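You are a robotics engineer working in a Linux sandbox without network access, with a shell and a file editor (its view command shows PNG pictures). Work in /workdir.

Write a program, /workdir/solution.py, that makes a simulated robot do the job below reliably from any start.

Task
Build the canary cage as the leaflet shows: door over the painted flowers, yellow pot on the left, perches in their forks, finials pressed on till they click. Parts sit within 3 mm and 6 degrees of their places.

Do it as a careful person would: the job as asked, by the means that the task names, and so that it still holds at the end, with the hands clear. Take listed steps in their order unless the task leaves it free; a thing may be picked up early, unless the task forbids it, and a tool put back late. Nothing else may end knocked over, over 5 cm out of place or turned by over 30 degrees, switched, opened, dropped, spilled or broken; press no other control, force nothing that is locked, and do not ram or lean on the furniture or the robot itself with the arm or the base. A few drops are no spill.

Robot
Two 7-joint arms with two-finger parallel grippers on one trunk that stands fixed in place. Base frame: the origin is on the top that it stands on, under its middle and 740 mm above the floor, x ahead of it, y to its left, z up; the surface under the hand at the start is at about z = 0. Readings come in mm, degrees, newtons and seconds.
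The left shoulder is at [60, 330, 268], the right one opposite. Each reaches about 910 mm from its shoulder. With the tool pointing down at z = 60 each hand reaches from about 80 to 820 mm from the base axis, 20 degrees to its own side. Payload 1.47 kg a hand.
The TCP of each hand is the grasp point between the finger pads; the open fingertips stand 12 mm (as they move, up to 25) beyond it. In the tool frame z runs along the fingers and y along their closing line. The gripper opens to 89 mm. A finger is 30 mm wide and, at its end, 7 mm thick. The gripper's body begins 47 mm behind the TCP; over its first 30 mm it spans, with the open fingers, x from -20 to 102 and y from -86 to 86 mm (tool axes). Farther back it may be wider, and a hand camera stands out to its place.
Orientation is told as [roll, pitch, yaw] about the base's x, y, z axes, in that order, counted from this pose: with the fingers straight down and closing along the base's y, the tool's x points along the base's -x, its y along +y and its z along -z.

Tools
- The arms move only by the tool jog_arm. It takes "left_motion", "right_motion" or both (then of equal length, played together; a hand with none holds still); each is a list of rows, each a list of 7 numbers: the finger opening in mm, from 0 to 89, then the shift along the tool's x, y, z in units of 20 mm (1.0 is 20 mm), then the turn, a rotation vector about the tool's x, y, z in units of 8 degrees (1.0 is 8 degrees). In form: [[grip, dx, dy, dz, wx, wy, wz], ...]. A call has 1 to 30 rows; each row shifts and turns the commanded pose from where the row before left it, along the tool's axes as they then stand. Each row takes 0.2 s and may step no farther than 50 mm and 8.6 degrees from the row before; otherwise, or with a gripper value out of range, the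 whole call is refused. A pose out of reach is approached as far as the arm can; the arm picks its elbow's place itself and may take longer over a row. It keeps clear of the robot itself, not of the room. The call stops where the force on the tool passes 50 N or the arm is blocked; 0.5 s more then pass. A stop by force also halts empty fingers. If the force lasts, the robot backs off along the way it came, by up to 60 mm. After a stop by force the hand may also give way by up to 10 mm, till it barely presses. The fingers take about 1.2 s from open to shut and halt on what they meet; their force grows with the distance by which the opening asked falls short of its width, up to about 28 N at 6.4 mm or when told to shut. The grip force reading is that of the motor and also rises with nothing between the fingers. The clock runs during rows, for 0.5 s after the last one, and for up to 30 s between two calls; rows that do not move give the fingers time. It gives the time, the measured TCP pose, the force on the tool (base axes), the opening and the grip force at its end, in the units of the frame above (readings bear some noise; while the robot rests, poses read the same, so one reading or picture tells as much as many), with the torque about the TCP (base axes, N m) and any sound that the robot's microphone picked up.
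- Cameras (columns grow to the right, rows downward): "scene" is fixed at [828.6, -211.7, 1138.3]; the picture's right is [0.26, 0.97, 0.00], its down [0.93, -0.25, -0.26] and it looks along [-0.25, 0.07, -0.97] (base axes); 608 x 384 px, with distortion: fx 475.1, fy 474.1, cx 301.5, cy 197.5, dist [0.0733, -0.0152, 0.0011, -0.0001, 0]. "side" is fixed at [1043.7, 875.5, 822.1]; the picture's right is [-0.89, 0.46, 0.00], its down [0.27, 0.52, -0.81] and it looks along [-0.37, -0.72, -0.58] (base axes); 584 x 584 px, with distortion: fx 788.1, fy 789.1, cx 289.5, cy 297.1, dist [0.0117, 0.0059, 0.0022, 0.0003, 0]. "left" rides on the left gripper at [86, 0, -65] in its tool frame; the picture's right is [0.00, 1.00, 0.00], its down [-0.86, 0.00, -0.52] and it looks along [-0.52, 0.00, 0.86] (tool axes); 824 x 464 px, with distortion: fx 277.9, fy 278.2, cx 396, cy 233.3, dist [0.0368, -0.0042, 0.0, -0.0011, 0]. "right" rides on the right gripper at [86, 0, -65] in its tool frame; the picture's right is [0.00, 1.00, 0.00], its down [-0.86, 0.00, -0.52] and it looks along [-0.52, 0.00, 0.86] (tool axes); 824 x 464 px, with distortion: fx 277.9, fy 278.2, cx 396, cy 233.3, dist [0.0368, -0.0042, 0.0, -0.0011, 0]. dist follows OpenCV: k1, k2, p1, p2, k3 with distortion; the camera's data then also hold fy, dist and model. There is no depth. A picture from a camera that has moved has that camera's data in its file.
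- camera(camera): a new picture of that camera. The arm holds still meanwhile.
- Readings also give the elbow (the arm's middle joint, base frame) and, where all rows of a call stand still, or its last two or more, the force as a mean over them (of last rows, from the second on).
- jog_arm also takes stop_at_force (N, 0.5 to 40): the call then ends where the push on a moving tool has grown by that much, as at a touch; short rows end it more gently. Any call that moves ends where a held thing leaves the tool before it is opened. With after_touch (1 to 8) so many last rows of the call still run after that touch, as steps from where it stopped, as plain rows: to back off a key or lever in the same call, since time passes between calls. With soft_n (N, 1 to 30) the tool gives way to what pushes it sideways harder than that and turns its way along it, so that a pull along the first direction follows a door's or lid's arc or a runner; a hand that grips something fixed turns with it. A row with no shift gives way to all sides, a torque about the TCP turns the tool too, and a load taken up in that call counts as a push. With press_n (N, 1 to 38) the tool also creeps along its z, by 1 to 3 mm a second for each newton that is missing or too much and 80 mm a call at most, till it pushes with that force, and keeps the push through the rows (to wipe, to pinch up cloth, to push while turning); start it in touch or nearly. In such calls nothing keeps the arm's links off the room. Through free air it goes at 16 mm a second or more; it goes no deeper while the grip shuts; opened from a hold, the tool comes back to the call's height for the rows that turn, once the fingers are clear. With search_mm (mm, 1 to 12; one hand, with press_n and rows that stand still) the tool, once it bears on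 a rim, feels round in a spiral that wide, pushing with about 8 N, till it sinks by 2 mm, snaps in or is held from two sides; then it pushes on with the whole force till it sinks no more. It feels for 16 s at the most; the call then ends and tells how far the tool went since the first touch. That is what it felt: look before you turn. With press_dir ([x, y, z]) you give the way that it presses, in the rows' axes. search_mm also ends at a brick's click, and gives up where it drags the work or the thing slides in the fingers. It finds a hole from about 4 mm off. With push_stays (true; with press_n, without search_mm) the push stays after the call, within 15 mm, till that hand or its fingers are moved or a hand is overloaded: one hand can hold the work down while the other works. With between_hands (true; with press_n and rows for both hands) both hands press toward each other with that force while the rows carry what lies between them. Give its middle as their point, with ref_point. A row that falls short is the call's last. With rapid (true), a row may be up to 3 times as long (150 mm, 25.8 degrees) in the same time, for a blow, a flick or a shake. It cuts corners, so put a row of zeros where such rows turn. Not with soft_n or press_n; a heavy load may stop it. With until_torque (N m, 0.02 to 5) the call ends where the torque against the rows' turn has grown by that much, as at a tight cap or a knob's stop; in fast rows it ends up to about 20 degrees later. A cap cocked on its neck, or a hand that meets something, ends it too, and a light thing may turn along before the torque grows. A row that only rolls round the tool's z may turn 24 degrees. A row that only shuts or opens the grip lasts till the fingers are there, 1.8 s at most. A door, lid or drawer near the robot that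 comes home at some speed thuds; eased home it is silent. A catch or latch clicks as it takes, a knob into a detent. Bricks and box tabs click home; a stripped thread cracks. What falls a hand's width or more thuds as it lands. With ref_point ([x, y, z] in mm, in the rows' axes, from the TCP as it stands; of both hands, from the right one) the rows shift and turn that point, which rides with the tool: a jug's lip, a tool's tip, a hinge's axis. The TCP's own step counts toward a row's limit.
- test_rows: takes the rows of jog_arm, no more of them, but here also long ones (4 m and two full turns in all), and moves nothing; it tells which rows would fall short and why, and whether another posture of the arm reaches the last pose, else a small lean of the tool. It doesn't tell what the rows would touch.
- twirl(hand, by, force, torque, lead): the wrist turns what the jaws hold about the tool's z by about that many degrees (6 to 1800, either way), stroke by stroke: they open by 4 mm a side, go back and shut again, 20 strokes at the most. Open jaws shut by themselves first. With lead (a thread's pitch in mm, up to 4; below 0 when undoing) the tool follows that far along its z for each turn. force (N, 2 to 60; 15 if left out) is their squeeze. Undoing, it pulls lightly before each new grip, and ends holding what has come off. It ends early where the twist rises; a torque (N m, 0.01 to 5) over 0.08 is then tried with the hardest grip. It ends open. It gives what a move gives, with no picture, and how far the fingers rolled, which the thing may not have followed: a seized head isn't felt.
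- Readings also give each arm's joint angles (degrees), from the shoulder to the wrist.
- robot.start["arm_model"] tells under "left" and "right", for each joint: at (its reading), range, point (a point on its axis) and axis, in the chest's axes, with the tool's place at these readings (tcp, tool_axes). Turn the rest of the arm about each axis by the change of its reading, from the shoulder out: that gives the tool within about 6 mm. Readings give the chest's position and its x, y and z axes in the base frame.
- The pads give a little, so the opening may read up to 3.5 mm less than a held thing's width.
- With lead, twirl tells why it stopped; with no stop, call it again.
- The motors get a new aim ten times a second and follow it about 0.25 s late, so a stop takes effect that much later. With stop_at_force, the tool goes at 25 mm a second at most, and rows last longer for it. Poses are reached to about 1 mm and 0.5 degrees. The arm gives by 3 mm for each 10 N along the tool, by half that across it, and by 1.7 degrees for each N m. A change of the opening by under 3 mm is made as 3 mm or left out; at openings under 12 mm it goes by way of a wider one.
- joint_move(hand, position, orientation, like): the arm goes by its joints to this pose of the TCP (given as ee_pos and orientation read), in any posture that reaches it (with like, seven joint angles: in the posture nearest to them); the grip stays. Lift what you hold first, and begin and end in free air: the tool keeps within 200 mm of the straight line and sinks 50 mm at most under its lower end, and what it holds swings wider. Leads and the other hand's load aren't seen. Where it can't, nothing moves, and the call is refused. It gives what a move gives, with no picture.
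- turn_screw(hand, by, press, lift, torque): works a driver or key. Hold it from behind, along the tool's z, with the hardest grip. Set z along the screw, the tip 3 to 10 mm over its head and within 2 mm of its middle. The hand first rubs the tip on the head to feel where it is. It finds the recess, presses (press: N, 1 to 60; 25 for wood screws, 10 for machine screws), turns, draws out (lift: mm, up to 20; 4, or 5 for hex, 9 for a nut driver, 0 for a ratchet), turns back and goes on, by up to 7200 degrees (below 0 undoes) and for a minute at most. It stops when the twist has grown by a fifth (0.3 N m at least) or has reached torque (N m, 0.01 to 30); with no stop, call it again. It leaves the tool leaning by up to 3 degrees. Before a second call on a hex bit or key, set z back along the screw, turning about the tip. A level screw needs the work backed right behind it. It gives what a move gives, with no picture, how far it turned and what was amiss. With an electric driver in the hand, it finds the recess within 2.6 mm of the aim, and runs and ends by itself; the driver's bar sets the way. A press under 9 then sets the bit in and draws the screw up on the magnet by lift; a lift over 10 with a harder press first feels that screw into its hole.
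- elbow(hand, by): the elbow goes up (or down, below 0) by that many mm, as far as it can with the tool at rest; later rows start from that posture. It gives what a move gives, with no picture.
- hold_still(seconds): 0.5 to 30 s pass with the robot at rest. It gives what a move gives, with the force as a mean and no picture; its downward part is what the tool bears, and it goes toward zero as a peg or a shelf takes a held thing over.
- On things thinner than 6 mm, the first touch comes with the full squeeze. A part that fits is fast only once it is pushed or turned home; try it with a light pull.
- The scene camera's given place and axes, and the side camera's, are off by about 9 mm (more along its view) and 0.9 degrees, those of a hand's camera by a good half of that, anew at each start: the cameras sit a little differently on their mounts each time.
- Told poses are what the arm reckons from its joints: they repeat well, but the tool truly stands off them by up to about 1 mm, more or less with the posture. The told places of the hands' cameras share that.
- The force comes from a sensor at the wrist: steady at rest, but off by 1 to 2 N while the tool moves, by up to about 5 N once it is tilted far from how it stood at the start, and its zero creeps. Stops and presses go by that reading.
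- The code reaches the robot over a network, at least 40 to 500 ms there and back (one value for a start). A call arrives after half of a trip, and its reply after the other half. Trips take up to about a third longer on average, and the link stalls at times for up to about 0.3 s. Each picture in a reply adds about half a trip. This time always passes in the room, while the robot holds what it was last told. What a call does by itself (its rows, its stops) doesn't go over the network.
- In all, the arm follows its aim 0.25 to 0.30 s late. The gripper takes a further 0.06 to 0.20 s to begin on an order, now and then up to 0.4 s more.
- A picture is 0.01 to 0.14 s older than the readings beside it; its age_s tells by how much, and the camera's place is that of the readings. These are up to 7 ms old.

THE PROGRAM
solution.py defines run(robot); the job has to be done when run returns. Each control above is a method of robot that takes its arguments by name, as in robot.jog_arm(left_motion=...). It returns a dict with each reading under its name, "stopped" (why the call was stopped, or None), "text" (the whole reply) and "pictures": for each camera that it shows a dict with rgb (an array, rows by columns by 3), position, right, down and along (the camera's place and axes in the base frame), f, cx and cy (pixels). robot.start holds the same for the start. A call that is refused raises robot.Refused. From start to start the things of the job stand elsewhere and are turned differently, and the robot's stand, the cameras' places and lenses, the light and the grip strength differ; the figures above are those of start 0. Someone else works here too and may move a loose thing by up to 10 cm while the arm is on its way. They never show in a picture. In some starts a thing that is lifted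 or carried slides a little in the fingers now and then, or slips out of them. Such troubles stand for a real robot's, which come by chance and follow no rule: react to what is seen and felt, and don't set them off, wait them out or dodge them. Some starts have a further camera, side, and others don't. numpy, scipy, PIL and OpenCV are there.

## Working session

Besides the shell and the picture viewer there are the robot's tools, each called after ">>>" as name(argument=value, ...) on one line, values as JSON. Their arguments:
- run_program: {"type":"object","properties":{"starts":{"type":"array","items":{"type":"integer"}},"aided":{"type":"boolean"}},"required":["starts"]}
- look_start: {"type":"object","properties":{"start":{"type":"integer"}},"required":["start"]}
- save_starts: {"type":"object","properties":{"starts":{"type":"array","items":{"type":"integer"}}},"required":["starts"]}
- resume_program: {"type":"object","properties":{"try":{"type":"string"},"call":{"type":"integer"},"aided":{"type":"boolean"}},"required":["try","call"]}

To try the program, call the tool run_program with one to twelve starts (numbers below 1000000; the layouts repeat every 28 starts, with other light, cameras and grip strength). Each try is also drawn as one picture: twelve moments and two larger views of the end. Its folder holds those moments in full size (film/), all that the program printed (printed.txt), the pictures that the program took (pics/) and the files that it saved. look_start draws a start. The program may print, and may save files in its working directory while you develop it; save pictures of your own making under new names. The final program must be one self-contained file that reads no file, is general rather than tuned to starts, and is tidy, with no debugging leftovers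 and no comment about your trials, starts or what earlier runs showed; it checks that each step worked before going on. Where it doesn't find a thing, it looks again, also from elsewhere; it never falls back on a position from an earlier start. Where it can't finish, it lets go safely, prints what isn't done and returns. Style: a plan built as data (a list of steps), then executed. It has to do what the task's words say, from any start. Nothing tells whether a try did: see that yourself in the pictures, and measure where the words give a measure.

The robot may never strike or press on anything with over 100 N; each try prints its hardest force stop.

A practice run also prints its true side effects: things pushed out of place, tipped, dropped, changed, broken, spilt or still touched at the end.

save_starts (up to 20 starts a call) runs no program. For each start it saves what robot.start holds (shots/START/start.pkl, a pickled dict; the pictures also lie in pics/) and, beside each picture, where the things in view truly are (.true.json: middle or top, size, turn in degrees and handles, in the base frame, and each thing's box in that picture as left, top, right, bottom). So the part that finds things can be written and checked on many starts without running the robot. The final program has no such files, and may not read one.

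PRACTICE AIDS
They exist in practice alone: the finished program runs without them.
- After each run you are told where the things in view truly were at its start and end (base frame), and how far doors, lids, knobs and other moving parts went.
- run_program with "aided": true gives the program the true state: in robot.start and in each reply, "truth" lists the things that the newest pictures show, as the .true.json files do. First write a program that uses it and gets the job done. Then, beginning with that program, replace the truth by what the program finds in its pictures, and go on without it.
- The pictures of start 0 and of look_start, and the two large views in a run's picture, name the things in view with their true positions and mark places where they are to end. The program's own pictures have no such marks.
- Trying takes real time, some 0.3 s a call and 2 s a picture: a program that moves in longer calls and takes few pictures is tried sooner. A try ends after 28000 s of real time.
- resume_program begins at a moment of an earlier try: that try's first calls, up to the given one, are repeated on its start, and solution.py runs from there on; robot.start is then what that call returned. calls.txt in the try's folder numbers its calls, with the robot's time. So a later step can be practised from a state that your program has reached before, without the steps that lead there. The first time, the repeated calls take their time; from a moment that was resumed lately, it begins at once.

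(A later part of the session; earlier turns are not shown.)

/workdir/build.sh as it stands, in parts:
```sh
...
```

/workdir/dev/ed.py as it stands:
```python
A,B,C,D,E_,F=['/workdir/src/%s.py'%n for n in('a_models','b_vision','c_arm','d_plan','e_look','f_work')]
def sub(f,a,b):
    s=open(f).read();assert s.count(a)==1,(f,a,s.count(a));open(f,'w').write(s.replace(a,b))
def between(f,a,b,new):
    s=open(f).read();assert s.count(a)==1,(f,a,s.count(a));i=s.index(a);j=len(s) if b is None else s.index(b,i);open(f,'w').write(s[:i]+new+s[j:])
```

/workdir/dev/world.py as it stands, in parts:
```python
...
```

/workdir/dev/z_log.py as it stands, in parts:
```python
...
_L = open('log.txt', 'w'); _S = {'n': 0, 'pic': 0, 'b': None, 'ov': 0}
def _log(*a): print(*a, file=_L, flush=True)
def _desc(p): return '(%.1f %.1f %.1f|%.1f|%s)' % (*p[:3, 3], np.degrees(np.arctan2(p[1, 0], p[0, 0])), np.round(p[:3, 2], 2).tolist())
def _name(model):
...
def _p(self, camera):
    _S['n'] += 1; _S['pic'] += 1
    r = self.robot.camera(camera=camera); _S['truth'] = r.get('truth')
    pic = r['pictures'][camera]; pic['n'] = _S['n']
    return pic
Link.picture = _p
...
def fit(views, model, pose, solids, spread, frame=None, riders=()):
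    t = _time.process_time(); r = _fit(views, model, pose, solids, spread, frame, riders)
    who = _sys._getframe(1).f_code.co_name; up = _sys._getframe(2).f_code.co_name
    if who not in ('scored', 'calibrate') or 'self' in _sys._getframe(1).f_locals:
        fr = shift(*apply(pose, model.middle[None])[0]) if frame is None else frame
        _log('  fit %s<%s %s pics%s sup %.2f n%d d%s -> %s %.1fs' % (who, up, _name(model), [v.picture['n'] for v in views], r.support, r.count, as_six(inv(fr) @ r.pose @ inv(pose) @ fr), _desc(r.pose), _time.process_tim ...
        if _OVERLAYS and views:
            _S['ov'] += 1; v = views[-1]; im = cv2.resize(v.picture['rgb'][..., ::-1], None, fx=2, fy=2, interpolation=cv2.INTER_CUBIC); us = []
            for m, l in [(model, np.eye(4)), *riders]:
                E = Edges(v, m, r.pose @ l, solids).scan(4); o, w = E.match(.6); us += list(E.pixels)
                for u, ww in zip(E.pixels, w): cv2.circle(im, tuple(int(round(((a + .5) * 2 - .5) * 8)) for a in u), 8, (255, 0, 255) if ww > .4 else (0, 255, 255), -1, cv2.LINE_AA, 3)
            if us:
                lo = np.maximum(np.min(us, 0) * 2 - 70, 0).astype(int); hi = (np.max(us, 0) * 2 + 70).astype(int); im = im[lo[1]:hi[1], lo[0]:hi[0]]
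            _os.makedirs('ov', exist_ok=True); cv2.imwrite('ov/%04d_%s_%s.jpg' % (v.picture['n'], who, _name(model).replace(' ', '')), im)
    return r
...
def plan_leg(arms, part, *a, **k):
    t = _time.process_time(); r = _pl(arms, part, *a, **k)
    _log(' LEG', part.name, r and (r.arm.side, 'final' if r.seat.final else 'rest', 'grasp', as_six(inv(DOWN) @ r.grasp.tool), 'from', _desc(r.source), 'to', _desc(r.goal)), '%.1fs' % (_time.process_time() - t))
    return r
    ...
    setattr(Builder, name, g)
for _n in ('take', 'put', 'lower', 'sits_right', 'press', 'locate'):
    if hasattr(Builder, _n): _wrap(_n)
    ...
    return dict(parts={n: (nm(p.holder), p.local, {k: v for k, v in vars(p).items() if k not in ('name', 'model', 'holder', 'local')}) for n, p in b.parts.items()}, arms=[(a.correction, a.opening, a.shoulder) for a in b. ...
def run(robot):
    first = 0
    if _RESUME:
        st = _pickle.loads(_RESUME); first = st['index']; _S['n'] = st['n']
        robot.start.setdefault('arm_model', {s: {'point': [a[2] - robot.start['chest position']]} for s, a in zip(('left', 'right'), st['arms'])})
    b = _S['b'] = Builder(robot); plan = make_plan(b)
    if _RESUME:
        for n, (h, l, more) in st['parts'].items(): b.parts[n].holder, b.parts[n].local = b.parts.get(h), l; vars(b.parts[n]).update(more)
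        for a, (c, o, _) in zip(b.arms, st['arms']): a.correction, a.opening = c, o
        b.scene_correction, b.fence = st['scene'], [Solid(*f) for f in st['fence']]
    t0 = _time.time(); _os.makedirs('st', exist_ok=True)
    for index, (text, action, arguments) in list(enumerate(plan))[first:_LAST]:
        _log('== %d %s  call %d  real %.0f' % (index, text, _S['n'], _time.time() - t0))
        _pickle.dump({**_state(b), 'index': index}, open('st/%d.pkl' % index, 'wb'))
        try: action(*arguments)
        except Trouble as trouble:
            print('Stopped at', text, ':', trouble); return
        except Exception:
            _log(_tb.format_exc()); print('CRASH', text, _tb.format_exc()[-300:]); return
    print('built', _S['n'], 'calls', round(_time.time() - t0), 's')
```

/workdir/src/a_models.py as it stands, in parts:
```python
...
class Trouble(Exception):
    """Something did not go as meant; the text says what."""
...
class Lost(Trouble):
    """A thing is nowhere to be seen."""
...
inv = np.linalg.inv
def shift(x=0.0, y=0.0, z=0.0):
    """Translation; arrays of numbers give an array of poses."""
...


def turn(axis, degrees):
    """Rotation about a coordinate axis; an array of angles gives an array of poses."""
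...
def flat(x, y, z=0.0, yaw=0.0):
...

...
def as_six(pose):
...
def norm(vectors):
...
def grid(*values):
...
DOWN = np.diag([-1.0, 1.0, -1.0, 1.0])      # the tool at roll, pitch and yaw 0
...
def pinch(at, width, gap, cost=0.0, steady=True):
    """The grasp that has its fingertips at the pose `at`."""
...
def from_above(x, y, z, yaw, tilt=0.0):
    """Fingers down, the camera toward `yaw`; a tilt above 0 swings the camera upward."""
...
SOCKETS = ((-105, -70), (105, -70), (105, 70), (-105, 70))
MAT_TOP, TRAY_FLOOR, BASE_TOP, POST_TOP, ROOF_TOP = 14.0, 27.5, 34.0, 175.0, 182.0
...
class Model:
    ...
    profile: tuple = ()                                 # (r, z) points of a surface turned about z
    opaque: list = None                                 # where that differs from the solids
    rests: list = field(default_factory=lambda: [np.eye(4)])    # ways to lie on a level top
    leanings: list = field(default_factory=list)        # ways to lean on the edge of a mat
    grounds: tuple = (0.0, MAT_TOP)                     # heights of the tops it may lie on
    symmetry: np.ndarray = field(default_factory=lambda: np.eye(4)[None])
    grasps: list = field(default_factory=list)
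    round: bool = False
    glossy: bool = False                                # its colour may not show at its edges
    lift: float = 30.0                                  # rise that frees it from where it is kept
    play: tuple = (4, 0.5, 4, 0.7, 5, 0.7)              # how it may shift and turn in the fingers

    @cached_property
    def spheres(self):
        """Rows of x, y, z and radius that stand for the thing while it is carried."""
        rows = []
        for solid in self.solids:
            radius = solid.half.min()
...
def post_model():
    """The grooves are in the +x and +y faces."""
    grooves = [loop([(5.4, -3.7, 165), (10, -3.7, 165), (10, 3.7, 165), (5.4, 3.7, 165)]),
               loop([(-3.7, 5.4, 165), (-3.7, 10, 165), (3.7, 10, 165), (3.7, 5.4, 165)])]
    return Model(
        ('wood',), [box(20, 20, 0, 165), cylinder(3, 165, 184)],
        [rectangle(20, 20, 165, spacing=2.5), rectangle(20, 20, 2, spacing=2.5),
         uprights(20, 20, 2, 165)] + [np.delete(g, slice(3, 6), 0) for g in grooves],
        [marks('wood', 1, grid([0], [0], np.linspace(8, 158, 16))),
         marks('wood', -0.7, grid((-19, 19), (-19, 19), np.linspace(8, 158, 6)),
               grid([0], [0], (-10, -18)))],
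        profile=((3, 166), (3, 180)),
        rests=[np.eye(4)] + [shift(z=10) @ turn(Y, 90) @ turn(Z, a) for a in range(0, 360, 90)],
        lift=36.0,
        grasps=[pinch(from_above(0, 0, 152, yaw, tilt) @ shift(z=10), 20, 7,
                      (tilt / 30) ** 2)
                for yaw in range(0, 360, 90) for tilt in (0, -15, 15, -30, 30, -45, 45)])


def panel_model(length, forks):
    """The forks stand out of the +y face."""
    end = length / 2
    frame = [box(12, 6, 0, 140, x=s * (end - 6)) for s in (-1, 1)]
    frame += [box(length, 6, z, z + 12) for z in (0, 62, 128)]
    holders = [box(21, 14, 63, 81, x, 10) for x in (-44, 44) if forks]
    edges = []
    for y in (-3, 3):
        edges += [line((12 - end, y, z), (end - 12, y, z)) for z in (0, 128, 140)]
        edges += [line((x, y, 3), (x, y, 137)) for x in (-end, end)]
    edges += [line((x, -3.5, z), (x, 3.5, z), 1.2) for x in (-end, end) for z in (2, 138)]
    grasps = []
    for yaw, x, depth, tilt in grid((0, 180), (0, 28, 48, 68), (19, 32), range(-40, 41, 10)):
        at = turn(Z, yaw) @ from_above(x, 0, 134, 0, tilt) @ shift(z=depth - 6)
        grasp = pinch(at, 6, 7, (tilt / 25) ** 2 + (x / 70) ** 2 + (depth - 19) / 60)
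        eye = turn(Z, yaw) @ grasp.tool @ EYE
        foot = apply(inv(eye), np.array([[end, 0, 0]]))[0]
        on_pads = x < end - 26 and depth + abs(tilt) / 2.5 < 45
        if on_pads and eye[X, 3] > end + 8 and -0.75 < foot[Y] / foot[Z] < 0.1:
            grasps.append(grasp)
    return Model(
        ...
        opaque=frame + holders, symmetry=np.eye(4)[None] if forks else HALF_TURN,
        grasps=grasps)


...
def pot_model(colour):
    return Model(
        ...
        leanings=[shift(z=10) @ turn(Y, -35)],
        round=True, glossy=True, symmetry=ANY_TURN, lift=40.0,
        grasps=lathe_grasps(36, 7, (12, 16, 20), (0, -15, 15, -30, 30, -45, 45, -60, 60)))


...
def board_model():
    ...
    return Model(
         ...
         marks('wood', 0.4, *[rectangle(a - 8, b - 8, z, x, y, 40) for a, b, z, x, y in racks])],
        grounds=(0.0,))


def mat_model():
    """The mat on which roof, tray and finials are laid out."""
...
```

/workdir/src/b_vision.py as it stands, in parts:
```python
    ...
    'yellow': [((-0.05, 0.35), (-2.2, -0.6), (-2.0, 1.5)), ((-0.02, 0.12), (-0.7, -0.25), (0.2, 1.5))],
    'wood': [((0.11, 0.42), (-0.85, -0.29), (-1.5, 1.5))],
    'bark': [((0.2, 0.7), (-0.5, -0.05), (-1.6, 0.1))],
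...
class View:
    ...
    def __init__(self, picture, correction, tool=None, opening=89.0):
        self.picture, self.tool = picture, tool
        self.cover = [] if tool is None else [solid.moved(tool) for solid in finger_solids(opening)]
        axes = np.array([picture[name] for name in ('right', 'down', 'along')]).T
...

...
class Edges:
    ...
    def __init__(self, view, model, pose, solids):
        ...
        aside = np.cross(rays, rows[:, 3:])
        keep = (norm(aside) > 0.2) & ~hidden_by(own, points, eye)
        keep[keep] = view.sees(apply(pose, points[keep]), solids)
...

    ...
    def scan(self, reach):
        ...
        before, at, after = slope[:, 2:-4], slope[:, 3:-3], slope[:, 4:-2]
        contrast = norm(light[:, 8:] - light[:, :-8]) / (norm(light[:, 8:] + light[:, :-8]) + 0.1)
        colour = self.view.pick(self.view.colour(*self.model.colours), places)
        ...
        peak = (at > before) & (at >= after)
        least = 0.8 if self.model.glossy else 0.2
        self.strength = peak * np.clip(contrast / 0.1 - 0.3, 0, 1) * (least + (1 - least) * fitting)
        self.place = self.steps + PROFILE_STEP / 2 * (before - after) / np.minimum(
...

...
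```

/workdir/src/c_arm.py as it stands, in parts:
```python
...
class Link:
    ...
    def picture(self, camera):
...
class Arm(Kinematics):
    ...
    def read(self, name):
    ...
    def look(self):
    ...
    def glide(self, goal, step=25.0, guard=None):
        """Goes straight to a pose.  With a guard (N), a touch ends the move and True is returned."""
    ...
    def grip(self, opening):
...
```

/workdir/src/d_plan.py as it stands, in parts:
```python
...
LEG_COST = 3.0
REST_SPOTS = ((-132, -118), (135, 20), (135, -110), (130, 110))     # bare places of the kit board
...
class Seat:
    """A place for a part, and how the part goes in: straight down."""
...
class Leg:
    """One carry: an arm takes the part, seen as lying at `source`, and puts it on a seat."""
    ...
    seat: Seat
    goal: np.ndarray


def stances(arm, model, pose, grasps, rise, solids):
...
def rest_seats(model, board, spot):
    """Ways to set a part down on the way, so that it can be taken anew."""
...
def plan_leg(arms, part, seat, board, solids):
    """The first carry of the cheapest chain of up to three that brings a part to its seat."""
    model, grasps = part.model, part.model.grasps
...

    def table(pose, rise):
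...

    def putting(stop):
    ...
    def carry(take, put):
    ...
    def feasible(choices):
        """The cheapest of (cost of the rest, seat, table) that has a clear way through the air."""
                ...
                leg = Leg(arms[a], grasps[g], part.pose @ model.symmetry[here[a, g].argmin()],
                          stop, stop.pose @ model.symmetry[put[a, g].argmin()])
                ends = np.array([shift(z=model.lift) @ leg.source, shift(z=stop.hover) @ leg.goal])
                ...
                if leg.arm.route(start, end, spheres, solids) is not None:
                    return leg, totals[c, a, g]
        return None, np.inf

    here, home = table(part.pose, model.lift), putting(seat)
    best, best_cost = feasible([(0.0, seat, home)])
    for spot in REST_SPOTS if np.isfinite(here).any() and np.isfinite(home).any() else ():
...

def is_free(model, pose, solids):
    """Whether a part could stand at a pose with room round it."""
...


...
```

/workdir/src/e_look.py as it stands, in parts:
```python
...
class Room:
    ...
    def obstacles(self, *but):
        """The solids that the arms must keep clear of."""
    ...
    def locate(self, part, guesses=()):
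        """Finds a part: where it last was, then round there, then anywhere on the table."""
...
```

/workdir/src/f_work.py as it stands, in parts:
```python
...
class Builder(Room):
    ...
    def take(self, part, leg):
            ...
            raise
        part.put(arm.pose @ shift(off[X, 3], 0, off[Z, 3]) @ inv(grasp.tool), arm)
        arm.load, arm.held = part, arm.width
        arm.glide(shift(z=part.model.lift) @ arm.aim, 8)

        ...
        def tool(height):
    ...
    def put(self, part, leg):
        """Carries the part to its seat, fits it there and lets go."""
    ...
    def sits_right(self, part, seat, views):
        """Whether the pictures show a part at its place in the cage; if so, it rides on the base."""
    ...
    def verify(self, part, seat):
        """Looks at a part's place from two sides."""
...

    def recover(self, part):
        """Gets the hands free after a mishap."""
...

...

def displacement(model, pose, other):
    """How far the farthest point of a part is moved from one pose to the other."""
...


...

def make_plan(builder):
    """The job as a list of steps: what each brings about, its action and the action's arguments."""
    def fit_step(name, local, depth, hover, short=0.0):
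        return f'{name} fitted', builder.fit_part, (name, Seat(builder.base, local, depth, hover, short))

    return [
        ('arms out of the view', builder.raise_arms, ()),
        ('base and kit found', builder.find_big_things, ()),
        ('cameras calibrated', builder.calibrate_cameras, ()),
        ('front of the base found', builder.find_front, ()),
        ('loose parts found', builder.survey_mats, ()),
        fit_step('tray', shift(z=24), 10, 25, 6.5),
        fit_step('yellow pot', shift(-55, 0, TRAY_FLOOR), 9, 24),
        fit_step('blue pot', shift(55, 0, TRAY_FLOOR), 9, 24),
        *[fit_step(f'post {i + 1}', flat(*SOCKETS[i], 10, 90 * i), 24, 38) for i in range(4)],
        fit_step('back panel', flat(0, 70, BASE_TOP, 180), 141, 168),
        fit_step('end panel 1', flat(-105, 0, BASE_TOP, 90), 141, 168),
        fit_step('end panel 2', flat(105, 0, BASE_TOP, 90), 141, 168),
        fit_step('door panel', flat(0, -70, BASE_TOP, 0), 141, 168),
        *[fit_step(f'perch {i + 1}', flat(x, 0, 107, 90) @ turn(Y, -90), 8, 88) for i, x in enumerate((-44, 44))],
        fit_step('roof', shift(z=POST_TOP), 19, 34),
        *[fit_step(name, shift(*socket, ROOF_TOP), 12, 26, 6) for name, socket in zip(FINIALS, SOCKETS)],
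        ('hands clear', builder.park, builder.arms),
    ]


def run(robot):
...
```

```bash
cd /workdir && python - <<'E'
exec(open('dev/ed.py').read())
sub(B,"'wood': [((0.11, 0.42), (-0.85, -0.29), (-1.5, 1.5))],","'wood': [((0.08, 0.42), (-0.85, -0.25), (-2.0, 1.5))],")
sub(B,"(norm(light[:, 8:] + light[:, :-8]) + 0.1)","(norm(light[:, 8:] + light[:, :-8]) + 0.05)")
sub(B,"keep = (norm(aside) > 0.2) &","keep = (norm(aside) > 0.1) &")
sub(B,"        least = 0.8 if self.model.glossy else 0.2\n        self.strength = peak * np.clip(contrast / 0.1 - 0.3, 0, 1) * (least + (1 - least) * fitting)",
"        self.strength = peak * np.clip(contrast / 0.1 - 0.3, 0, 1) * (1 - self.model.tint * (1 - fitting))")
sub(A,"    glossy: bool = False                                # its colour may not show at its edges\n","    tint: float = 0.8                                   # how much its colour counts at its edges\n")
sub(A,"round=True, glossy=True,","round=True, tint=0.2,")
between(A,"        lift=36.0,\n","def panel_model",'''        tint=0.3, lift=36.0, play=(2, 0.4, 3, 0.5, 2, 0.7),
        grasps=[pinch(from_above(0, 0, 152, yaw, tilt) @ shift(z=depth), 20, 7,
                      (tilt / 30) ** 2 + (10 - depth) / 10, tilt <= 30)
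                for yaw, tilt, depth in grid(range(0, 360, 90), range(-45, 46, 15), (10, -4))
                if depth > 0 or abs(tilt) == 45])


''')
sub(A,"        grasps=grasps)\n","        tint=0.3, grasps=grasps)\n")
sub(A,"        grounds=(0.0,))\n\n\ndef mat_model","        tint=0.5, grounds=(0.0,))\n\n\ndef mat_model")
# planner gives cost
sub(D,'''    """The first carry of the cheapest chain of up to three that brings a part to its seat."""''','''    """The first carry of the cheapest chain of up to three that brings a part to its seat, or None."""''')
sub(D,"    goal: np.ndarray\n","    goal: np.ndarray\n    cost: float     # of this carry and of those that have to follow it\n")
sub(D,"stop, stop.pose @ model.symmetry[put[a, g].argmin()])","stop, stop.pose @ model.symmetry[put[a, g].argmin()], totals[c, a, g])")
sub(D,"                    return leg, totals[c, a, g]\n        return None, np.inf","                    return leg\n        return None")
between(D,"    best, best_cost = feasible","def is_free",'''    direct = feasible([(0.0, seat, home)])
    if (direct and direct.cost < 2 * LEG_COST + 2) or np.isinf(here).all() or np.isinf(home).all():
        return direct
    for spot in REST_SPOTS:
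        stops = [stop for stop in rest_seats(model, board, spot) if is_free(model, stop.pose, solids)]
        puts = [putting(stop) for stop in stops]
        takes = [table(stop.pose, model.lift) for stop in stops]
        last = [carry(take, home).min() for take in takes]
        rest = [min(least, min(carry(take, put).min() + more for put, more in zip(puts, last)))
                for take, least in zip(takes, last)]
        leg = stops and feasible(list(zip(rest, stops, puts)))
        if leg:
            return direct if direct and direct.cost < leg.cost else leg
    return direct


''')
E
cat dev/t30.py; cat dev/truth.py | head -30
```

```text
# offline planner test over all layouts
exec(''.join(open(f).read() for f in sorted(__import__('glob').glob('/workdir/src/*.py')))+open('/workdir/dev/world.py').read())
import pickle,sys
class R:
    def __init__(s,st):s.start=st
for s in map(int,sys.argv[1:]):
    b=Builder(R(pickle.load(open(f'shots/{s}/start.pkl','rb'))));W=truth_world(s)
    for n,p in W.items(): b.parts[n].put(p.pose,b.parts[p.holder.name] if p.holder else None)
    c=(W['roof'].middle+W['tray'].middle)/2
    b.mat.put(flat(578,-462) if s!=1 else flat(735,-165,0,45))
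    out=''
    for text,act,args in make_plan(b):
        if act!=b.fit_part: continue
        n,seat=args;p=b.parts[n]
        if not p.known: p.put(W['finial 1'].local if 'finial 1' in W else b.mat.pose@shift(120,-80,14))
        o=''
        for k in range(4):
            leg=plan_leg(b.arms,p,seat,b.board,b.obstacles(p))
            if leg is None:o+='X';break
            o+=leg.arm.side[0];p.put(leg.goal)
            if leg.seat.final:break
        p.put(seat.pose,b.base);out+=' '+n[:2]+n[-1]+':'+o
    print(s,out,flush=True)
import json,glob,pickle
def things(s):
    out=[]
    for f in sorted(glob.glob(f'/workdir/shots/{s}/pics/*.true.json')):
        for t in json.load(open(f))['things']:
            if not any(o['name']==t['name'] and o['centre']==t['centre'] for o in out): out.append(t)
    return out
if __name__=='__main__':
    import sys
    for s in map(int,sys.argv[1:]):
        st=pickle.load(open(f'/workdir/shots/{s}/start.pkl','rb'))
        print('---',s,list(st['pictures']),st['left_ee_pos'],st['right_ee_pos'])
        for t in things(s):
            print('  ',t['name'],[int(v) for v in t['centre']],'yaw',t['yaw'],'tilt',t['tilt'], t['size'] if s==1 else '', {k:v for k,v in t.items() if k not in('name','centre','yaw','tilt','size','box','foot_top_z')} or '')
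```

```bash
cd /workdir && python - <<'E'
exec(open('dev/ed.py').read())
between(F,"    def recover(self, part):","def displacement",'''    def recover(self, part, leg):
        """Gets the hand free after a mishap: a part that it still holds goes back where it was."""
        arm = leg.arm
        if arm.load is not None and arm.width > arm.held / 2:
            back = Seat(self.board, inv(self.board.pose) @ leg.source,
                        part.model.lift - 14, part.model.lift + 5, final=False)
            try:
                arm.glide(shift(z=10) @ arm.aim)
                self.put(part, Leg(arm, leg.grasp, part.pose, back, leg.source, 0.0))
            except Slipped:
                pass
        if arm.load is not None:
            part.put(part.pose)
            arm.load = None
            arm.grip(leg.grasp.opening)
            arm.glide(arm.aim @ shift(z=-25))

    def choose(self, kind, seat):
        """Of the parts of a kind that are still to be fitted, the one that is easiest to bring."""
        def effort(part):
            leg = part.known and plan_leg(self.arms, part, seat, self.board, self.obstacles(part))
            return leg.cost if leg else np.inf

        spare = [part for name, part in self.parts.items()
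                 if name.startswith(kind) and part.holder is not self.base]
        return min(spare, key=effort) if len(spare) > 1 else spare[0]

    def fit_part(self, kind, seat):
        """Brings one part to its seat, setting it down on the way where it needs another grasp."""
        part, guesses, trouble = self.choose(kind, seat), [], None
        for _ in range(8):
            leg = None
            try:
                if part.holder is None or guesses:
                    self.locate(part, guesses)
                    if displacement(part.model, seat.pose, part.pose) < 6 and self.verify(part, seat):
                        return
                guesses = [part.pose, seat.pose]
                leg = plan_leg(self.arms, part, seat, self.board, self.obstacles(part))
                if leg is None:
                    raise Lost(f'no grasp brings the {kind} to its place')
                self.take(part, leg)
                self.put(part, leg)
                if leg.seat.final and (self.sits_right(part, seat, [leg.arm.look()])
                                       or self.verify(part, seat)):
                    return
            except Lost:
                raise
            except Trouble as error:
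                trouble = error
                if leg is not None:
                    self.recover(part, leg)
        raise trouble or Trouble(f'the {kind} does not sit right')


''')
sub(F,"        part.put(arm.pose @ shift(off[X, 3], 0, off[Z, 3]) @ inv(grasp.tool), arm)\n","        leg.source = arm.pose @ shift(off[X, 3], 0, off[Z, 3]) @ inv(grasp.tool)\n        part.put(leg.source, arm)\n")
between(F,"def make_plan","def run(",'''def make_plan(builder):
    """The job as a list of steps: what each brings about, its action and the action's arguments."""
    def fit_step(kind, local, depth, hover, short=0.0):
        return f'{kind} fitted', builder.fit_part, (kind, Seat(builder.base, local, depth, hover, short))

    return [
        ('arms out of the view', builder.raise_arms, ()),
        ('base and kit found', builder.find_big_things, ()),
        ('cameras calibrated', builder.calibrate_cameras, ()),
        ('front of the base found', builder.find_front, ()),
        ('loose parts found', builder.survey_mats, ()),
        fit_step('tray', shift(z=24), 10, 25, 6.5),
        fit_step('yellow pot', shift(-55, 0, TRAY_FLOOR), 9, 24),
        fit_step('blue pot', shift(55, 0, TRAY_FLOOR), 9, 24),
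        *[fit_step('post', flat(*SOCKETS[i], 10, 90 * i), 24, 38) for i in range(4)],
        fit_step('back panel', flat(0, 70, BASE_TOP, 180), 141, 168),
        *[fit_step('end panel', flat(x, 0, BASE_TOP, 90), 141, 168) for x in (-105, 105)],
        fit_step('door panel', flat(0, -70, BASE_TOP, 0), 141, 168),
        *[fit_step('perch', flat(x, 0, 107, 90) @ turn(Y, -90), 8, 88) for x in (-44, 44)],
        fit_step('roof', shift(z=POST_TOP), 19, 34),
        *[fit_step('finial', shift(*socket, ROOF_TOP), 12, 26, 6) for socket in SOCKETS],
        ('hands clear', builder.park, builder.arms),
    ]


''')
Z='/workdir/dev/z_log.py'
sub(Z,"pic['n'] = _S['n']\n","pic['n'] = _S['n']; pic['k'] = _S['pic']\n")
sub(Z,"        if _OVERLAYS and views:\n","""        _pickle.dump(dict(who=who, up=up, name=_name(model), pose=pose, solids=[(s.pose, s.half, s.round) for s in solids], spread=spread, frame=frame, riders=[(_name(m), l) for m, l in riders], views=[(v.picture['n'], v.picture['k'], v.correction, v.tool, getattr(v, 'opening', 89)) for v in views], out=r.pose, sup=r.support), _FITS); _FITS.flush()
        if _OVERLAYS and views:
""")
sub(Z,"def _log(*a)","_FITS = open('fits.pkl', 'wb')\ndef _log(*a)")
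sub(Z,"_log(' LEG', part.name, r and (r.arm.side, 'final' if r.seat.final else 'rest', 'grasp', as_six(inv(DOWN) @ r.grasp.tool), 'from', _desc(r.source), 'to', _desc(r.goal)), '%.1fs' % (_time.process_time() - t))",
 "_log(' LEG', part.name, r and '%s %s c%.1f at%s z%s %s>%s' % (r.arm.side, 'final' if r.seat.final else 'rest', r.cost, r.grasp.tool[:3, 3], np.round(r.grasp.tool[:3, 2], 2).tolist(), _desc(r.source), _desc(r.goal)), '%.1fs' % (_time.process_time() - t))")
sub(Z,"'press', 'locate')","'press', 'locate', 'recover', 'verify')")
sub(B,"        self.picture, self.tool = picture, tool\n","        self.picture, self.tool, self.opening = picture, tool, opening\n")
sub('/workdir/dev/t30.py',"        n,seat=args;p=b.parts[n]\n","        n,seat=args;p=b.choose(n,seat);n=p.name\n")
E
sed -i "s/.replace(\\\\\"open('log.txt', 'w')\\\\\",'None')/.replace(\\\\\"open('log.txt', 'w')\\\\\",'None').replace(\\\\\"open('fits.pkl', 'wb')\\\\\",'None')/" build.sh; tail -1 build.sh; time python dev/t30.py 24 4 2 1 21 26 9
```

```text
python -c "exec(open('/workdir/solution.py').read().replace(\"open('log.txt', 'w')\",'None').replace(\"open('fits.pkl', 'wb')\",'None'))"
24  try:r yet:l blt:l po4:r po1:l po3:r po2:r bal:r en1:r en2:r dol:r pe2:l pe1:l rof:r fi1:r fi2:r fi3:r fi4:r
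4  try:r yet:l blt:l po4:r po1:l po2:l po3:r bal:r en1:r en2:r dol:r pe1:r pe2:r rof:r fi1:X fi2:X fi3:X fi4:X
2  try:r yet:l blt:l po4:r po1:l po2:l po3:r bal:r en1:r en2:r dol:r pe2:l pe1:l rof:r fi1:r fi2:r fi3:r fi4:r
1  try:X yet:l blt:l po2:r po4:r po3:r po1:r bal:r en2:l en1:r dol:l pe1:l pe2:r rof:X fi1:X fi2:X fi3:X fi4:X
21  try:r yet:l blt:l po1:l po4:r po3:r po2:l bal:X en1:r en2:r dol:r pe1:r pe2:r rof:r fi1:X fi2:X fi3:X fi4:X
26  try:r yet:l blt:l po3:r po1:l po4:r po2:r bal:r en1:X en2:r dol:r pe1:r pe2:r rof:r fi1:rl fi2:rr fi3:rr fi4:rr
9  try:r yet:l blt:X po4:r po1:l po2:l po3:r bal:r en1:r en2:r dol:r pe1:r pe2:l rof:r fi1:rl fi2:rr fi3:rr fi4:rr
real	2m16.559s
user	2m15.404s
sys	0m1.228s
```

```bash
cd /workdir && ./build.sh dev
```

```text
(no output)
```

>>> run_program(starts=[24,2,4,12], aided=true)

```text
start 24: the program ran to its end; ended at 702 s after 480 calls; force stops 0; side effects: none; picture: runs/019_start24/film.png
truly, at the start (base frame, mm): cage base middle [569.0, -174.0, 17.0], turned -152.0 degrees; floor tray middle [678.0, -417.0, 23.0], turned 90.0 degrees; cage roof middle [498.0, -465.0, 65.0], turned 90.0 degrees; corner post middle [430.0, 253.0, 106.0], turned 90.0 degrees; corner post middle [485.0, 253.0, 106.0], turned 90.0 degrees; corner post middle [540.0, 253.0, 106.0], turned 90.0 degrees; corner post middle [595.0, 253.0, 106.0], turned 90.0 degrees; door panel middle [570.0, 95.0, 84.0], turned 90.0 degrees; back panel middle [527.0, 95.0, 84.0], turned -90.0 degrees; end panel middle [470.0, 130.0, 84.0], turned 90.0 degrees; end panel middle [422.0, 130.0, 84.0], turned 90.0 degrees; perch middle [625.0, 65.0, 28.0], turned 90.0 degrees; perch middle [668.0, 65.0, 28.0], turned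 90.0 degrees; seed pot middle [630.0, 180.0, 29.0], turned 90.0 degrees; water pot middle [696.0, 199.0, 29.0], turned -74.0 degrees; finial middle [705.0, -540.0, 29.0], turned 90.0 degrees
truly, at the end (base frame, mm): cage base middle [569.0, -174.0, 17.0], turned -152.0 degrees; floor tray middle [569.0, -174.0, 33.0], turned -152.0 degrees; cage roof middle [498.0, -465.0, 65.0], turned 90.0 degrees; corner post middle [629.0, -63.0, 102.0], turned -152.0 degrees; corner post middle [509.0, -285.0, 102.0], turned 28.0 degrees; corner post middle [694.0, -187.0, 102.0], turned 118.0 degrees; corner post middle [443.0, -162.0, 102.0], turned -62.0 degrees; door panel middle [576.0, 95.0, 84.0], turned 90.0 degrees; back panel middle [554.0, 99.0, 87.0], turned -90.0 degrees; end panel middle [470.0, 130.0, 84.0], turned 90.0 degrees; end panel middle [422.0, 130.0, 84.0], turned 90.0 degrees; perch middle [625.0, 65.0, 28.0], turned 90.0 degrees; perch middle [668.0, 65.0, 28.0], turned 90.0 degrees; seed pot middle [619.0, -149.0, 43.0], turned -96.0 degrees; water pot middle [520.0, -200.0, 43.0], turned -3.0 degrees; finial middle [705.0, -540.0, 29.0], turned 90.0 degrees
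Stopped at back panel fitted : no grasp brings the back panel to its place

start 2: the program ran to its end; ended at 656 s after 426 calls; force stops 0; side effects: cage back panel is still touched; picture: runs/019_start2/film.png
truly, at the start (base frame, mm): cage base middle [528.0, -171.0, 17.0], turned -174.0 degrees; floor tray middle [653.0, -418.0, 23.0], turned 92.0 degrees; cage roof middle [474.0, -470.0, 65.0], turned 92.0 degrees; corner post middle [426.0, 250.0, 106.0], turned 95.0 degrees; corner post middle [481.0, 255.0, 106.0], turned 95.0 degrees; corner post middle [535.0, 259.0, 106.0], turned 95.0 degrees; corner post middle [590.0, 264.0, 106.0], turned 95.0 degrees; door panel middle [579.0, 105.0, 84.0], turned 95.0 degrees; back panel middle [536.0, 101.0, 84.0], turned -85.0 degrees; end panel middle [476.0, 131.0, 84.0], turned 95.0 degrees; end panel middle [428.0, 127.0, 84.0], turned 95.0 degrees; perch middle [636.0, 79.0, 28.0], turned 95.0 degrees; perch middle [679.0, 83.0, 28.0], turned 95.0 degrees; seed pot middle [631.0, 194.0, 29.0], turned 95.0 degrees; water pot middle [666.0, 279.0, 29.0], turned -13.0 degrees; finial middle [683.0, -540.0, 29.0], turned 92.0 degrees
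truly, at the end (base frame, mm): cage base middle [528.0, -171.0, 17.0], turned -174.0 degrees; floor tray middle [527.0, -170.0, 33.0], turned -174.0 degrees; cage roof middle [474.0, -470.0, 65.0], turned 92.0 degrees; corner post middle [625.0, -90.0, 102.0], turned -174.0 degrees; corner post middle [640.0, -230.0, 102.0], turned 96.0 degrees; corner post middle [431.0, -252.0, 102.0], turned 6.0 degrees; corner post middle [416.0, -112.0, 102.0], turned -84.0 degrees; door panel middle [579.0, 105.0, 84.0], turned 95.0 degrees; back panel middle [537.0, 105.0, 129.0], turned -85.0 degrees; end panel middle [476.0, 131.0, 84.0], turned 95.0 degrees; end panel middle [428.0, 127.0, 84.0], turned 95.0 degrees; perch middle [636.0, 79.0, 28.0], turned 95.0 degrees; perch middle [679.0, 83.0, 28.0], turned 95.0 degrees; seed pot middle [581.0, -164.0, 43.0], turned -76.0 degrees; water pot middle [471.0, -176.0, 43.0], turned 35.0 degrees; finial middle [683.0, -540.0, 29.0], turned 92.0 degrees
Stopped at back panel fitted : the back panel is not seen in the hand

start 4: the program ran to its end; ended at 843 s after 532 calls; force stops 0; side effects: none; picture: runs/019_start4/film.png
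truly, at the start (base frame, mm): cage base middle [590.0, -170.0, 17.0], turned 90.0 degrees; floor tray middle [676.0, -432.0, 23.0], turned 86.0 degrees; cage roof middle [493.0, -468.0, 65.0], turned 86.0 degrees; corner post middle [430.0, 253.0, 106.0], turned 90.0 degrees; corner post middle [485.0, 253.0, 106.0], turned 90.0 degrees; corner post middle [540.0, 253.0, 106.0], turned 90.0 degrees; corner post middle [595.0, 253.0, 106.0], turned 90.0 degrees; door panel middle [570.0, 95.0, 84.0], turned 90.0 degrees; back panel middle [527.0, 95.0, 84.0], turned -90.0 degrees; end panel middle [470.0, 130.0, 84.0], turned 90.0 degrees; end panel middle [422.0, 130.0, 84.0], turned 90.0 degrees; perch middle [625.0, 65.0, 28.0], turned 90.0 degrees; perch middle [668.0, 65.0, 28.0], turned 90.0 degrees; seed pot middle [630.0, 180.0, 29.0], turned 90.0 degrees; water pot middle [667.0, 254.0, 29.0], turned -9.0 degrees; finial middle [748.0, -552.0, 15.0], turned 22.0 degrees
truly, at the end (base frame, mm): cage base middle [590.0, -170.0, 17.0], turned 90.0 degrees; floor tray middle [590.0, -170.0, 33.0], turned -90.0 degrees; cage roof middle [493.0, -468.0, 65.0], turned 86.0 degrees; corner post middle [660.0, -275.0, 102.0], turned 90.0 degrees; corner post middle [520.0, -275.0, 102.0], turned 0.0 degrees; corner post middle [520.0, -65.0, 102.0], turned -91.0 degrees; corner post middle [660.0, -65.0, 102.0], turned 180.0 degrees; door panel middle [576.0, 95.0, 84.0], turned 90.0 degrees; back panel middle [551.0, 96.0, 89.0], turned -90.0 degrees; end panel middle [470.0, 130.0, 84.0], turned 90.0 degrees; end panel middle [422.0, 130.0, 84.0], turned 90.0 degrees; perch middle [625.0, 65.0, 28.0], turned 90.0 degrees; perch middle [668.0, 65.0, 28.0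], turned 90.0 degrees; seed pot middle [590.0, -226.0, 43.0], turned -177.0 degrees; water pot middle [590.0, -115.0, 43.0], turned -53.0 degrees; finial middle [748.0, -552.0, 15.0], turned 22.0 degrees
Stopped at back panel fitted : no grasp brings the back panel to its place

start 12: the program ran to its end; ended at 1629 s after 968 calls; force stops 0; side effects: none; picture: runs/019_start12/film.png
truly, at the start (base frame, mm): cage base middle [585.0, -175.0, 17.0], turned -18.0 degrees; floor tray middle [660.0, -427.0, 23.0], turned 91.0 degrees; cage roof middle [481.0, -478.0, 65.0], turned 91.0 degrees; corner post middle [426.0, 256.0, 106.0], turned 94.0 degrees; corner post middle [480.0, 260.0, 106.0], turned 94.0 degrees; corner post middle [535.0, 264.0, 106.0], turned 94.0 degrees; corner post middle [590.0, 267.0, 106.0], turned 94.0 degrees; door panel middle [576.0, 108.0, 84.0], turned 94.0 degrees; back panel middle [533.0, 105.0, 84.0], turned -86.0 degrees; end panel middle [474.0, 136.0, 84.0], turned 94.0 degrees; end panel middle [426.0, 133.0, 84.0], turned 94.0 degrees; perch middle [633.0, 82.0, 28.0], turned 94.0 degrees; perch middle [676.0, 84.0, 28.0], turned 94.0 degrees; seed pot middle [630.0, 197.0, 29.0], turned 94.0 degrees; water pot middle [650.0, 257.0, 29.0], turned -55.0 degrees; finial middle [674.0, -543.0, 23.0], turned 142.0 degrees
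truly, at the end (base frame, mm): cage base middle [585.0, -175.0, 17.0], turned -18.0 degrees; floor tray middle [585.0, -174.0, 33.0], turned 162.0 degrees; cage roof middle [481.0, -478.0, 65.0], turned 91.0 degrees; corner post middle [664.0, -273.0, 102.0], turned 72.0 degrees; corner post middle [707.0, -140.0, 102.0], turned 162.0 degrees; corner post middle [507.0, -76.0, 102.0], turned -108.0 degrees; corner post middle [464.0, -209.0, 102.0], turned -18.0 degrees; door panel middle [566.0, -237.0, 104.0], turned -18.0 degrees; back panel middle [605.0, -114.0, 104.0], turned 162.0 degrees; end panel middle [685.0, -206.0, 104.0], turned 72.0 degrees; end panel middle [485.0, -142.0, 104.0], turned 72.0 degrees; perch middle [632.0, 85.0, 28.0], turned 94.0 degrees; perch middle [675.0, 84.0, 28.0], turned 94.0 degrees; seed pot middle [533.0, -158.0, 43.0], turned -66.0 degrees; water pot middle [637.0, -191.0, 43.0], turned 32.0 degrees; finial middle [676.0, -541.0, 22.0], turned 52.0 degrees
Stopped at perch fitted : the perch 1 is not seen in the hand
```

```bash
cd /workdir; cat > dev/lg.sh <<'E'
#!/bin/bash
# lg.sh RUN FROM [N] [all]
f=runs/$1/log.txt
if [ -n "$4" ]; then sed -n "/^== $2 /,\$p" $f; else sed -n "/^== $2 /,\$p" $f | grep -v '^   #'; fi | sed -E 's/ [0-9]+\.[0-9]s$//; s/\[0\.0, -?0\.0, 1\.0\]|\[-0\.0, -?0\.0, 1\.0\]/up/g; s/  +/ /g; s/measure_//' | cut -c1-${W:-150} | head -${3:-40}
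E
chmod +x dev/lg.sh; for s in 24 2 4; do echo "### $s"; dev/lg.sh 019_start$s 12 16; done; grep -c . runs/019_start12/log.txt; grep -E '^==|!!' runs/019_start12/log.txt
```

```text
### 24
== 12 back panel fitted call 347 real 706
 LEG back panel right final c3.3 at[ 28. 0. 145.6] z[0.0, 0.0, -1.0] (520.1 93.7 13.7|-89.6|[-0.0, -0.01, 1.0])>(600.0 -236.2 34.3|28.1|[0.01, 0.01, 1
 > take
 fit look_again<take back panel pics[355] sup 0.76 n124 d[-1. -2.6 -0. -0.4 -0.1 -0.4] -> (517.5 94.7 13.7|-89.9|[0.01, -0.0, 1.0])
 fit look_again<take back panel pics[360] sup 0.71 n105 d[ 1.1 0.5 -0.6 0.2 -0.4 -0. ] -> (518.0 93.7 13.1|-89.9|up)
 > put
 fit load<aim back panel pics[368] sup 0.82 n83 d[-1.1 -0.4 1.9 0.2 0.7 -0. ] -> (600.9 -235.7 199.6|28.2|[-0.01, -0.0, 1.0])
 fit cage<aim base pics[368] sup 0.70 n403 d[-0. 0.2 0.4 0.2 0.1 0.1] -> (566.9 -174.3 0.5|-151.9|[0.01, 0.0, 1.0])
 fit load<aim back panel pics[371] sup 0.79 n89 d[-0.2 -0.2 0.9 -0. 0.1 -0. ] -> (600.6 -236.5 201.5|28.2|[0.0, 0.01, 1.0])
 fit cage<aim base pics[371] sup 0.71 n404 d[ 0.4 -0.1 -0.2 0. -0.1 -0. ] -> (567.2 -174.4 0.3|-151.9|[0.01, 0.0, 1.0])
 > lower
 fit load<lower back panel pics[376] sup 0.67 n83 d[ 0.8 0.3 0.5 0.1 -1.2 -0. ] -> (597.6 -238.8 165.6|28.3|[0.03, 0.02, 1.0])
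 < lower False
 fit load<aim back panel pics[379] sup 0.80 n82 d[ 0.3 -0.1 -1.8 -0.1 -1. 0.1] -> (596.3 -239.4 201.6|28.1|[0.04, 0.02, 1.0])
 fit cage<aim base pics[379] sup 0.71 n395 d[-0.2 0.1 0.2 0. 0. 0.1] -> (567.0 -174.3 0.6|-151.8|[0.01, 0.0, 1.0])
 fit load<aim back panel pics[382] sup 0.77 n82 d[-0.1 -0.2 -0.4 -0. -0. 0. ] -> (599.4 -236.4 201.6|28.1|[0.01, 0.0, 1.0])
### 2
== 12 back panel fitted call 390 real 788
 LEG back panel right final c3.3 at[ 28. 0. 145.6] z[0.0, 0.0, -1.0] (529.0 100.8 14.8|-85.1|up)>(535.0 -241.2 33.6|6.0|[0.01, 0.0, 1.0])
 > take
 fit look_again<take back panel pics[397] sup 0.58 n97 d[ 0.9 1.8 0.4 1.2 0.3 -0. ] -> (530.8 100.1 15.2|-85.1|[-0.02, -0.01, 1.0])
 fit look_again<take back panel pics[402] sup 0.53 n99 d[ 1.6 1.2 0.1 0.7 -0.5 -0.3] -> (532.1 98.6 15.3|-85.5|[-0.03, 0.0, 1.0])
 > put
 fit load<aim back panel pics[410] sup 0.53 n74 d[-3.2 1. 3.8 0.8 1. 0.1] -> (534.6 -239.9 197.3|5.7|[-0.01, -0.01, 1.0])
 fit cage<aim base pics[410] sup 0.70 n406 d[ 0.2 -0.1 0.9 0.3 -0.2 -0.1] -> (527.8 -171.8 0.2|-174.1|up)
 fit load<aim back panel pics[413] sup 0.49 n89 d[ 0.1 -0.4 4.2 -0. 6.8 0.4] -> (552.7 -239.1 195.7|5.4|[-0.11, -0.02, 0.99])
 fit cage<aim base pics[413] sup 0.73 n398 d[-0.2 0.4 -0.1 0. 0. -0. ] -> (527.6 -171.4 0.1|-174.1|up)
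 fit load<aim back panel pics[416] sup 0.44 n85 d[ 0.3 -0.2 1.4 -0.1 1.5 0.4] -> (539.2 -241.2 200.1|5.6|[-0.02, 0.0, 1.0])
 fit load<aim back panel pics[416] sup 0.43 n84 d[ 6.4 -0.3 2.2 -0.2 1.9 0.5] -> (546.1 -240.5 198.2|5.6|[-0.03, 0.0, 1.0])
 !! Trouble the back panel is not seen in the hand
 > recover
 > put
 fit load<aim back panel pics[423] sup 0.46 n87 d[ 1.2 0.4 -1.9 -1.2 -2.7 -0. ] -> (526.5 105.5 54.0|-85.1|[0.01, -0.05, 1.0])
### 4
== 12 back panel fitted call 487 real 1000
 LEG back panel right final c3.2 at[-28. 0. 145.6] z[0.0, 0.0, -1.0] (518.5 94.9 14.5|-89.9|up)>(520.0 -170.0 34.3|-90.1|up)
 > take
 fit look_again<take back panel pics[494] sup 0.77 n103 d[ 1.1 1.6 0.2 -0.2 -0. -0.3] -> (520.1 93.9 14.7|-90.1|[0.01, -0.0, 1.0])
 fit look_again<take back panel pics[499] sup 0.61 n99 d[ 1.3 -0.1 0.1 -0.1 -0.4 0.1] -> (520.0 92.5 14.9|-90.0|[0.01, 0.01, 1.0])
 > put
 !! Slipped it slipped out of the right hand
 > recover
 > locate
 recognise back panel pics[512, 516] r15 0.69/0.39/240(509.4 95.1 17.6|-90.0|[0.21, -0.02, 0.98]) 0.60/0.34/193(523.5 74.2 16.9|124.0|[0.05, 0.04, 1.0
 recognise back panel pics[521, 526] r140 0.85/0.46/177(575.0 95.1 26.6|90.2|[-0.01, -0.0, 1.0]) 0.80/0.53/191(582.2 95.9 30.1|90.2|[-0.06, 0.0, 1.0])
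 recognise back panel pics[529, 532] r15 1.19/0.81/187(572.5 95.3 14.1|-89.8|[0.09, 0.0, 1.0]) 1.05/0.73/160(565.2 95.0 5.1|-89.8|[0.1, 0.0, 0.99]) 0.
 LEG back panel None
 !! Lost no grasp brings the back panel to its place
1034
== 0 arms out of the view  call 0  real 0
== 1 base and kit found  call 4  real 8
== 2 cameras calibrated  call 5  real 23
== 3 front of the base found  call 55  real 111
== 4 loose parts found  call 59  real 118
== 5 tray fitted  call 78  real 220
== 6 yellow pot fitted  call 113  real 299
== 7 blue pot fitted  call 156  real 383
== 8 post fitted  call 198  real 462
== 9 post fitted  call 232  real 527
== 10 post fitted  call 267  real 597
== 11 post fitted  call 304  real 675
== 12 back panel fitted  call 341  real 746
== 13 end panel fitted  call 378  real 827
== 14 end panel fitted  call 448  real 987
 !! Trouble the end panel 2 has moved
== 15 door panel fitted  call 505  real 1104
== 16 perch fitted  call 542  real 1194
 !! Trouble the perch 1 is not seen in the hand
 !! Trouble the perch 1 is not seen in the hand
 !! Trouble the perch 1 is not seen in the hand
 !! Trouble the perch 1 is not seen in the hand
 !! Trouble the perch 1 is not seen in the hand
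 !! Trouble the perch 1 is not seen in the hand
 !! Trouble the perch 1 is not seen in the hand
 !! Trouble the perch 1 is not seen in the hand
```

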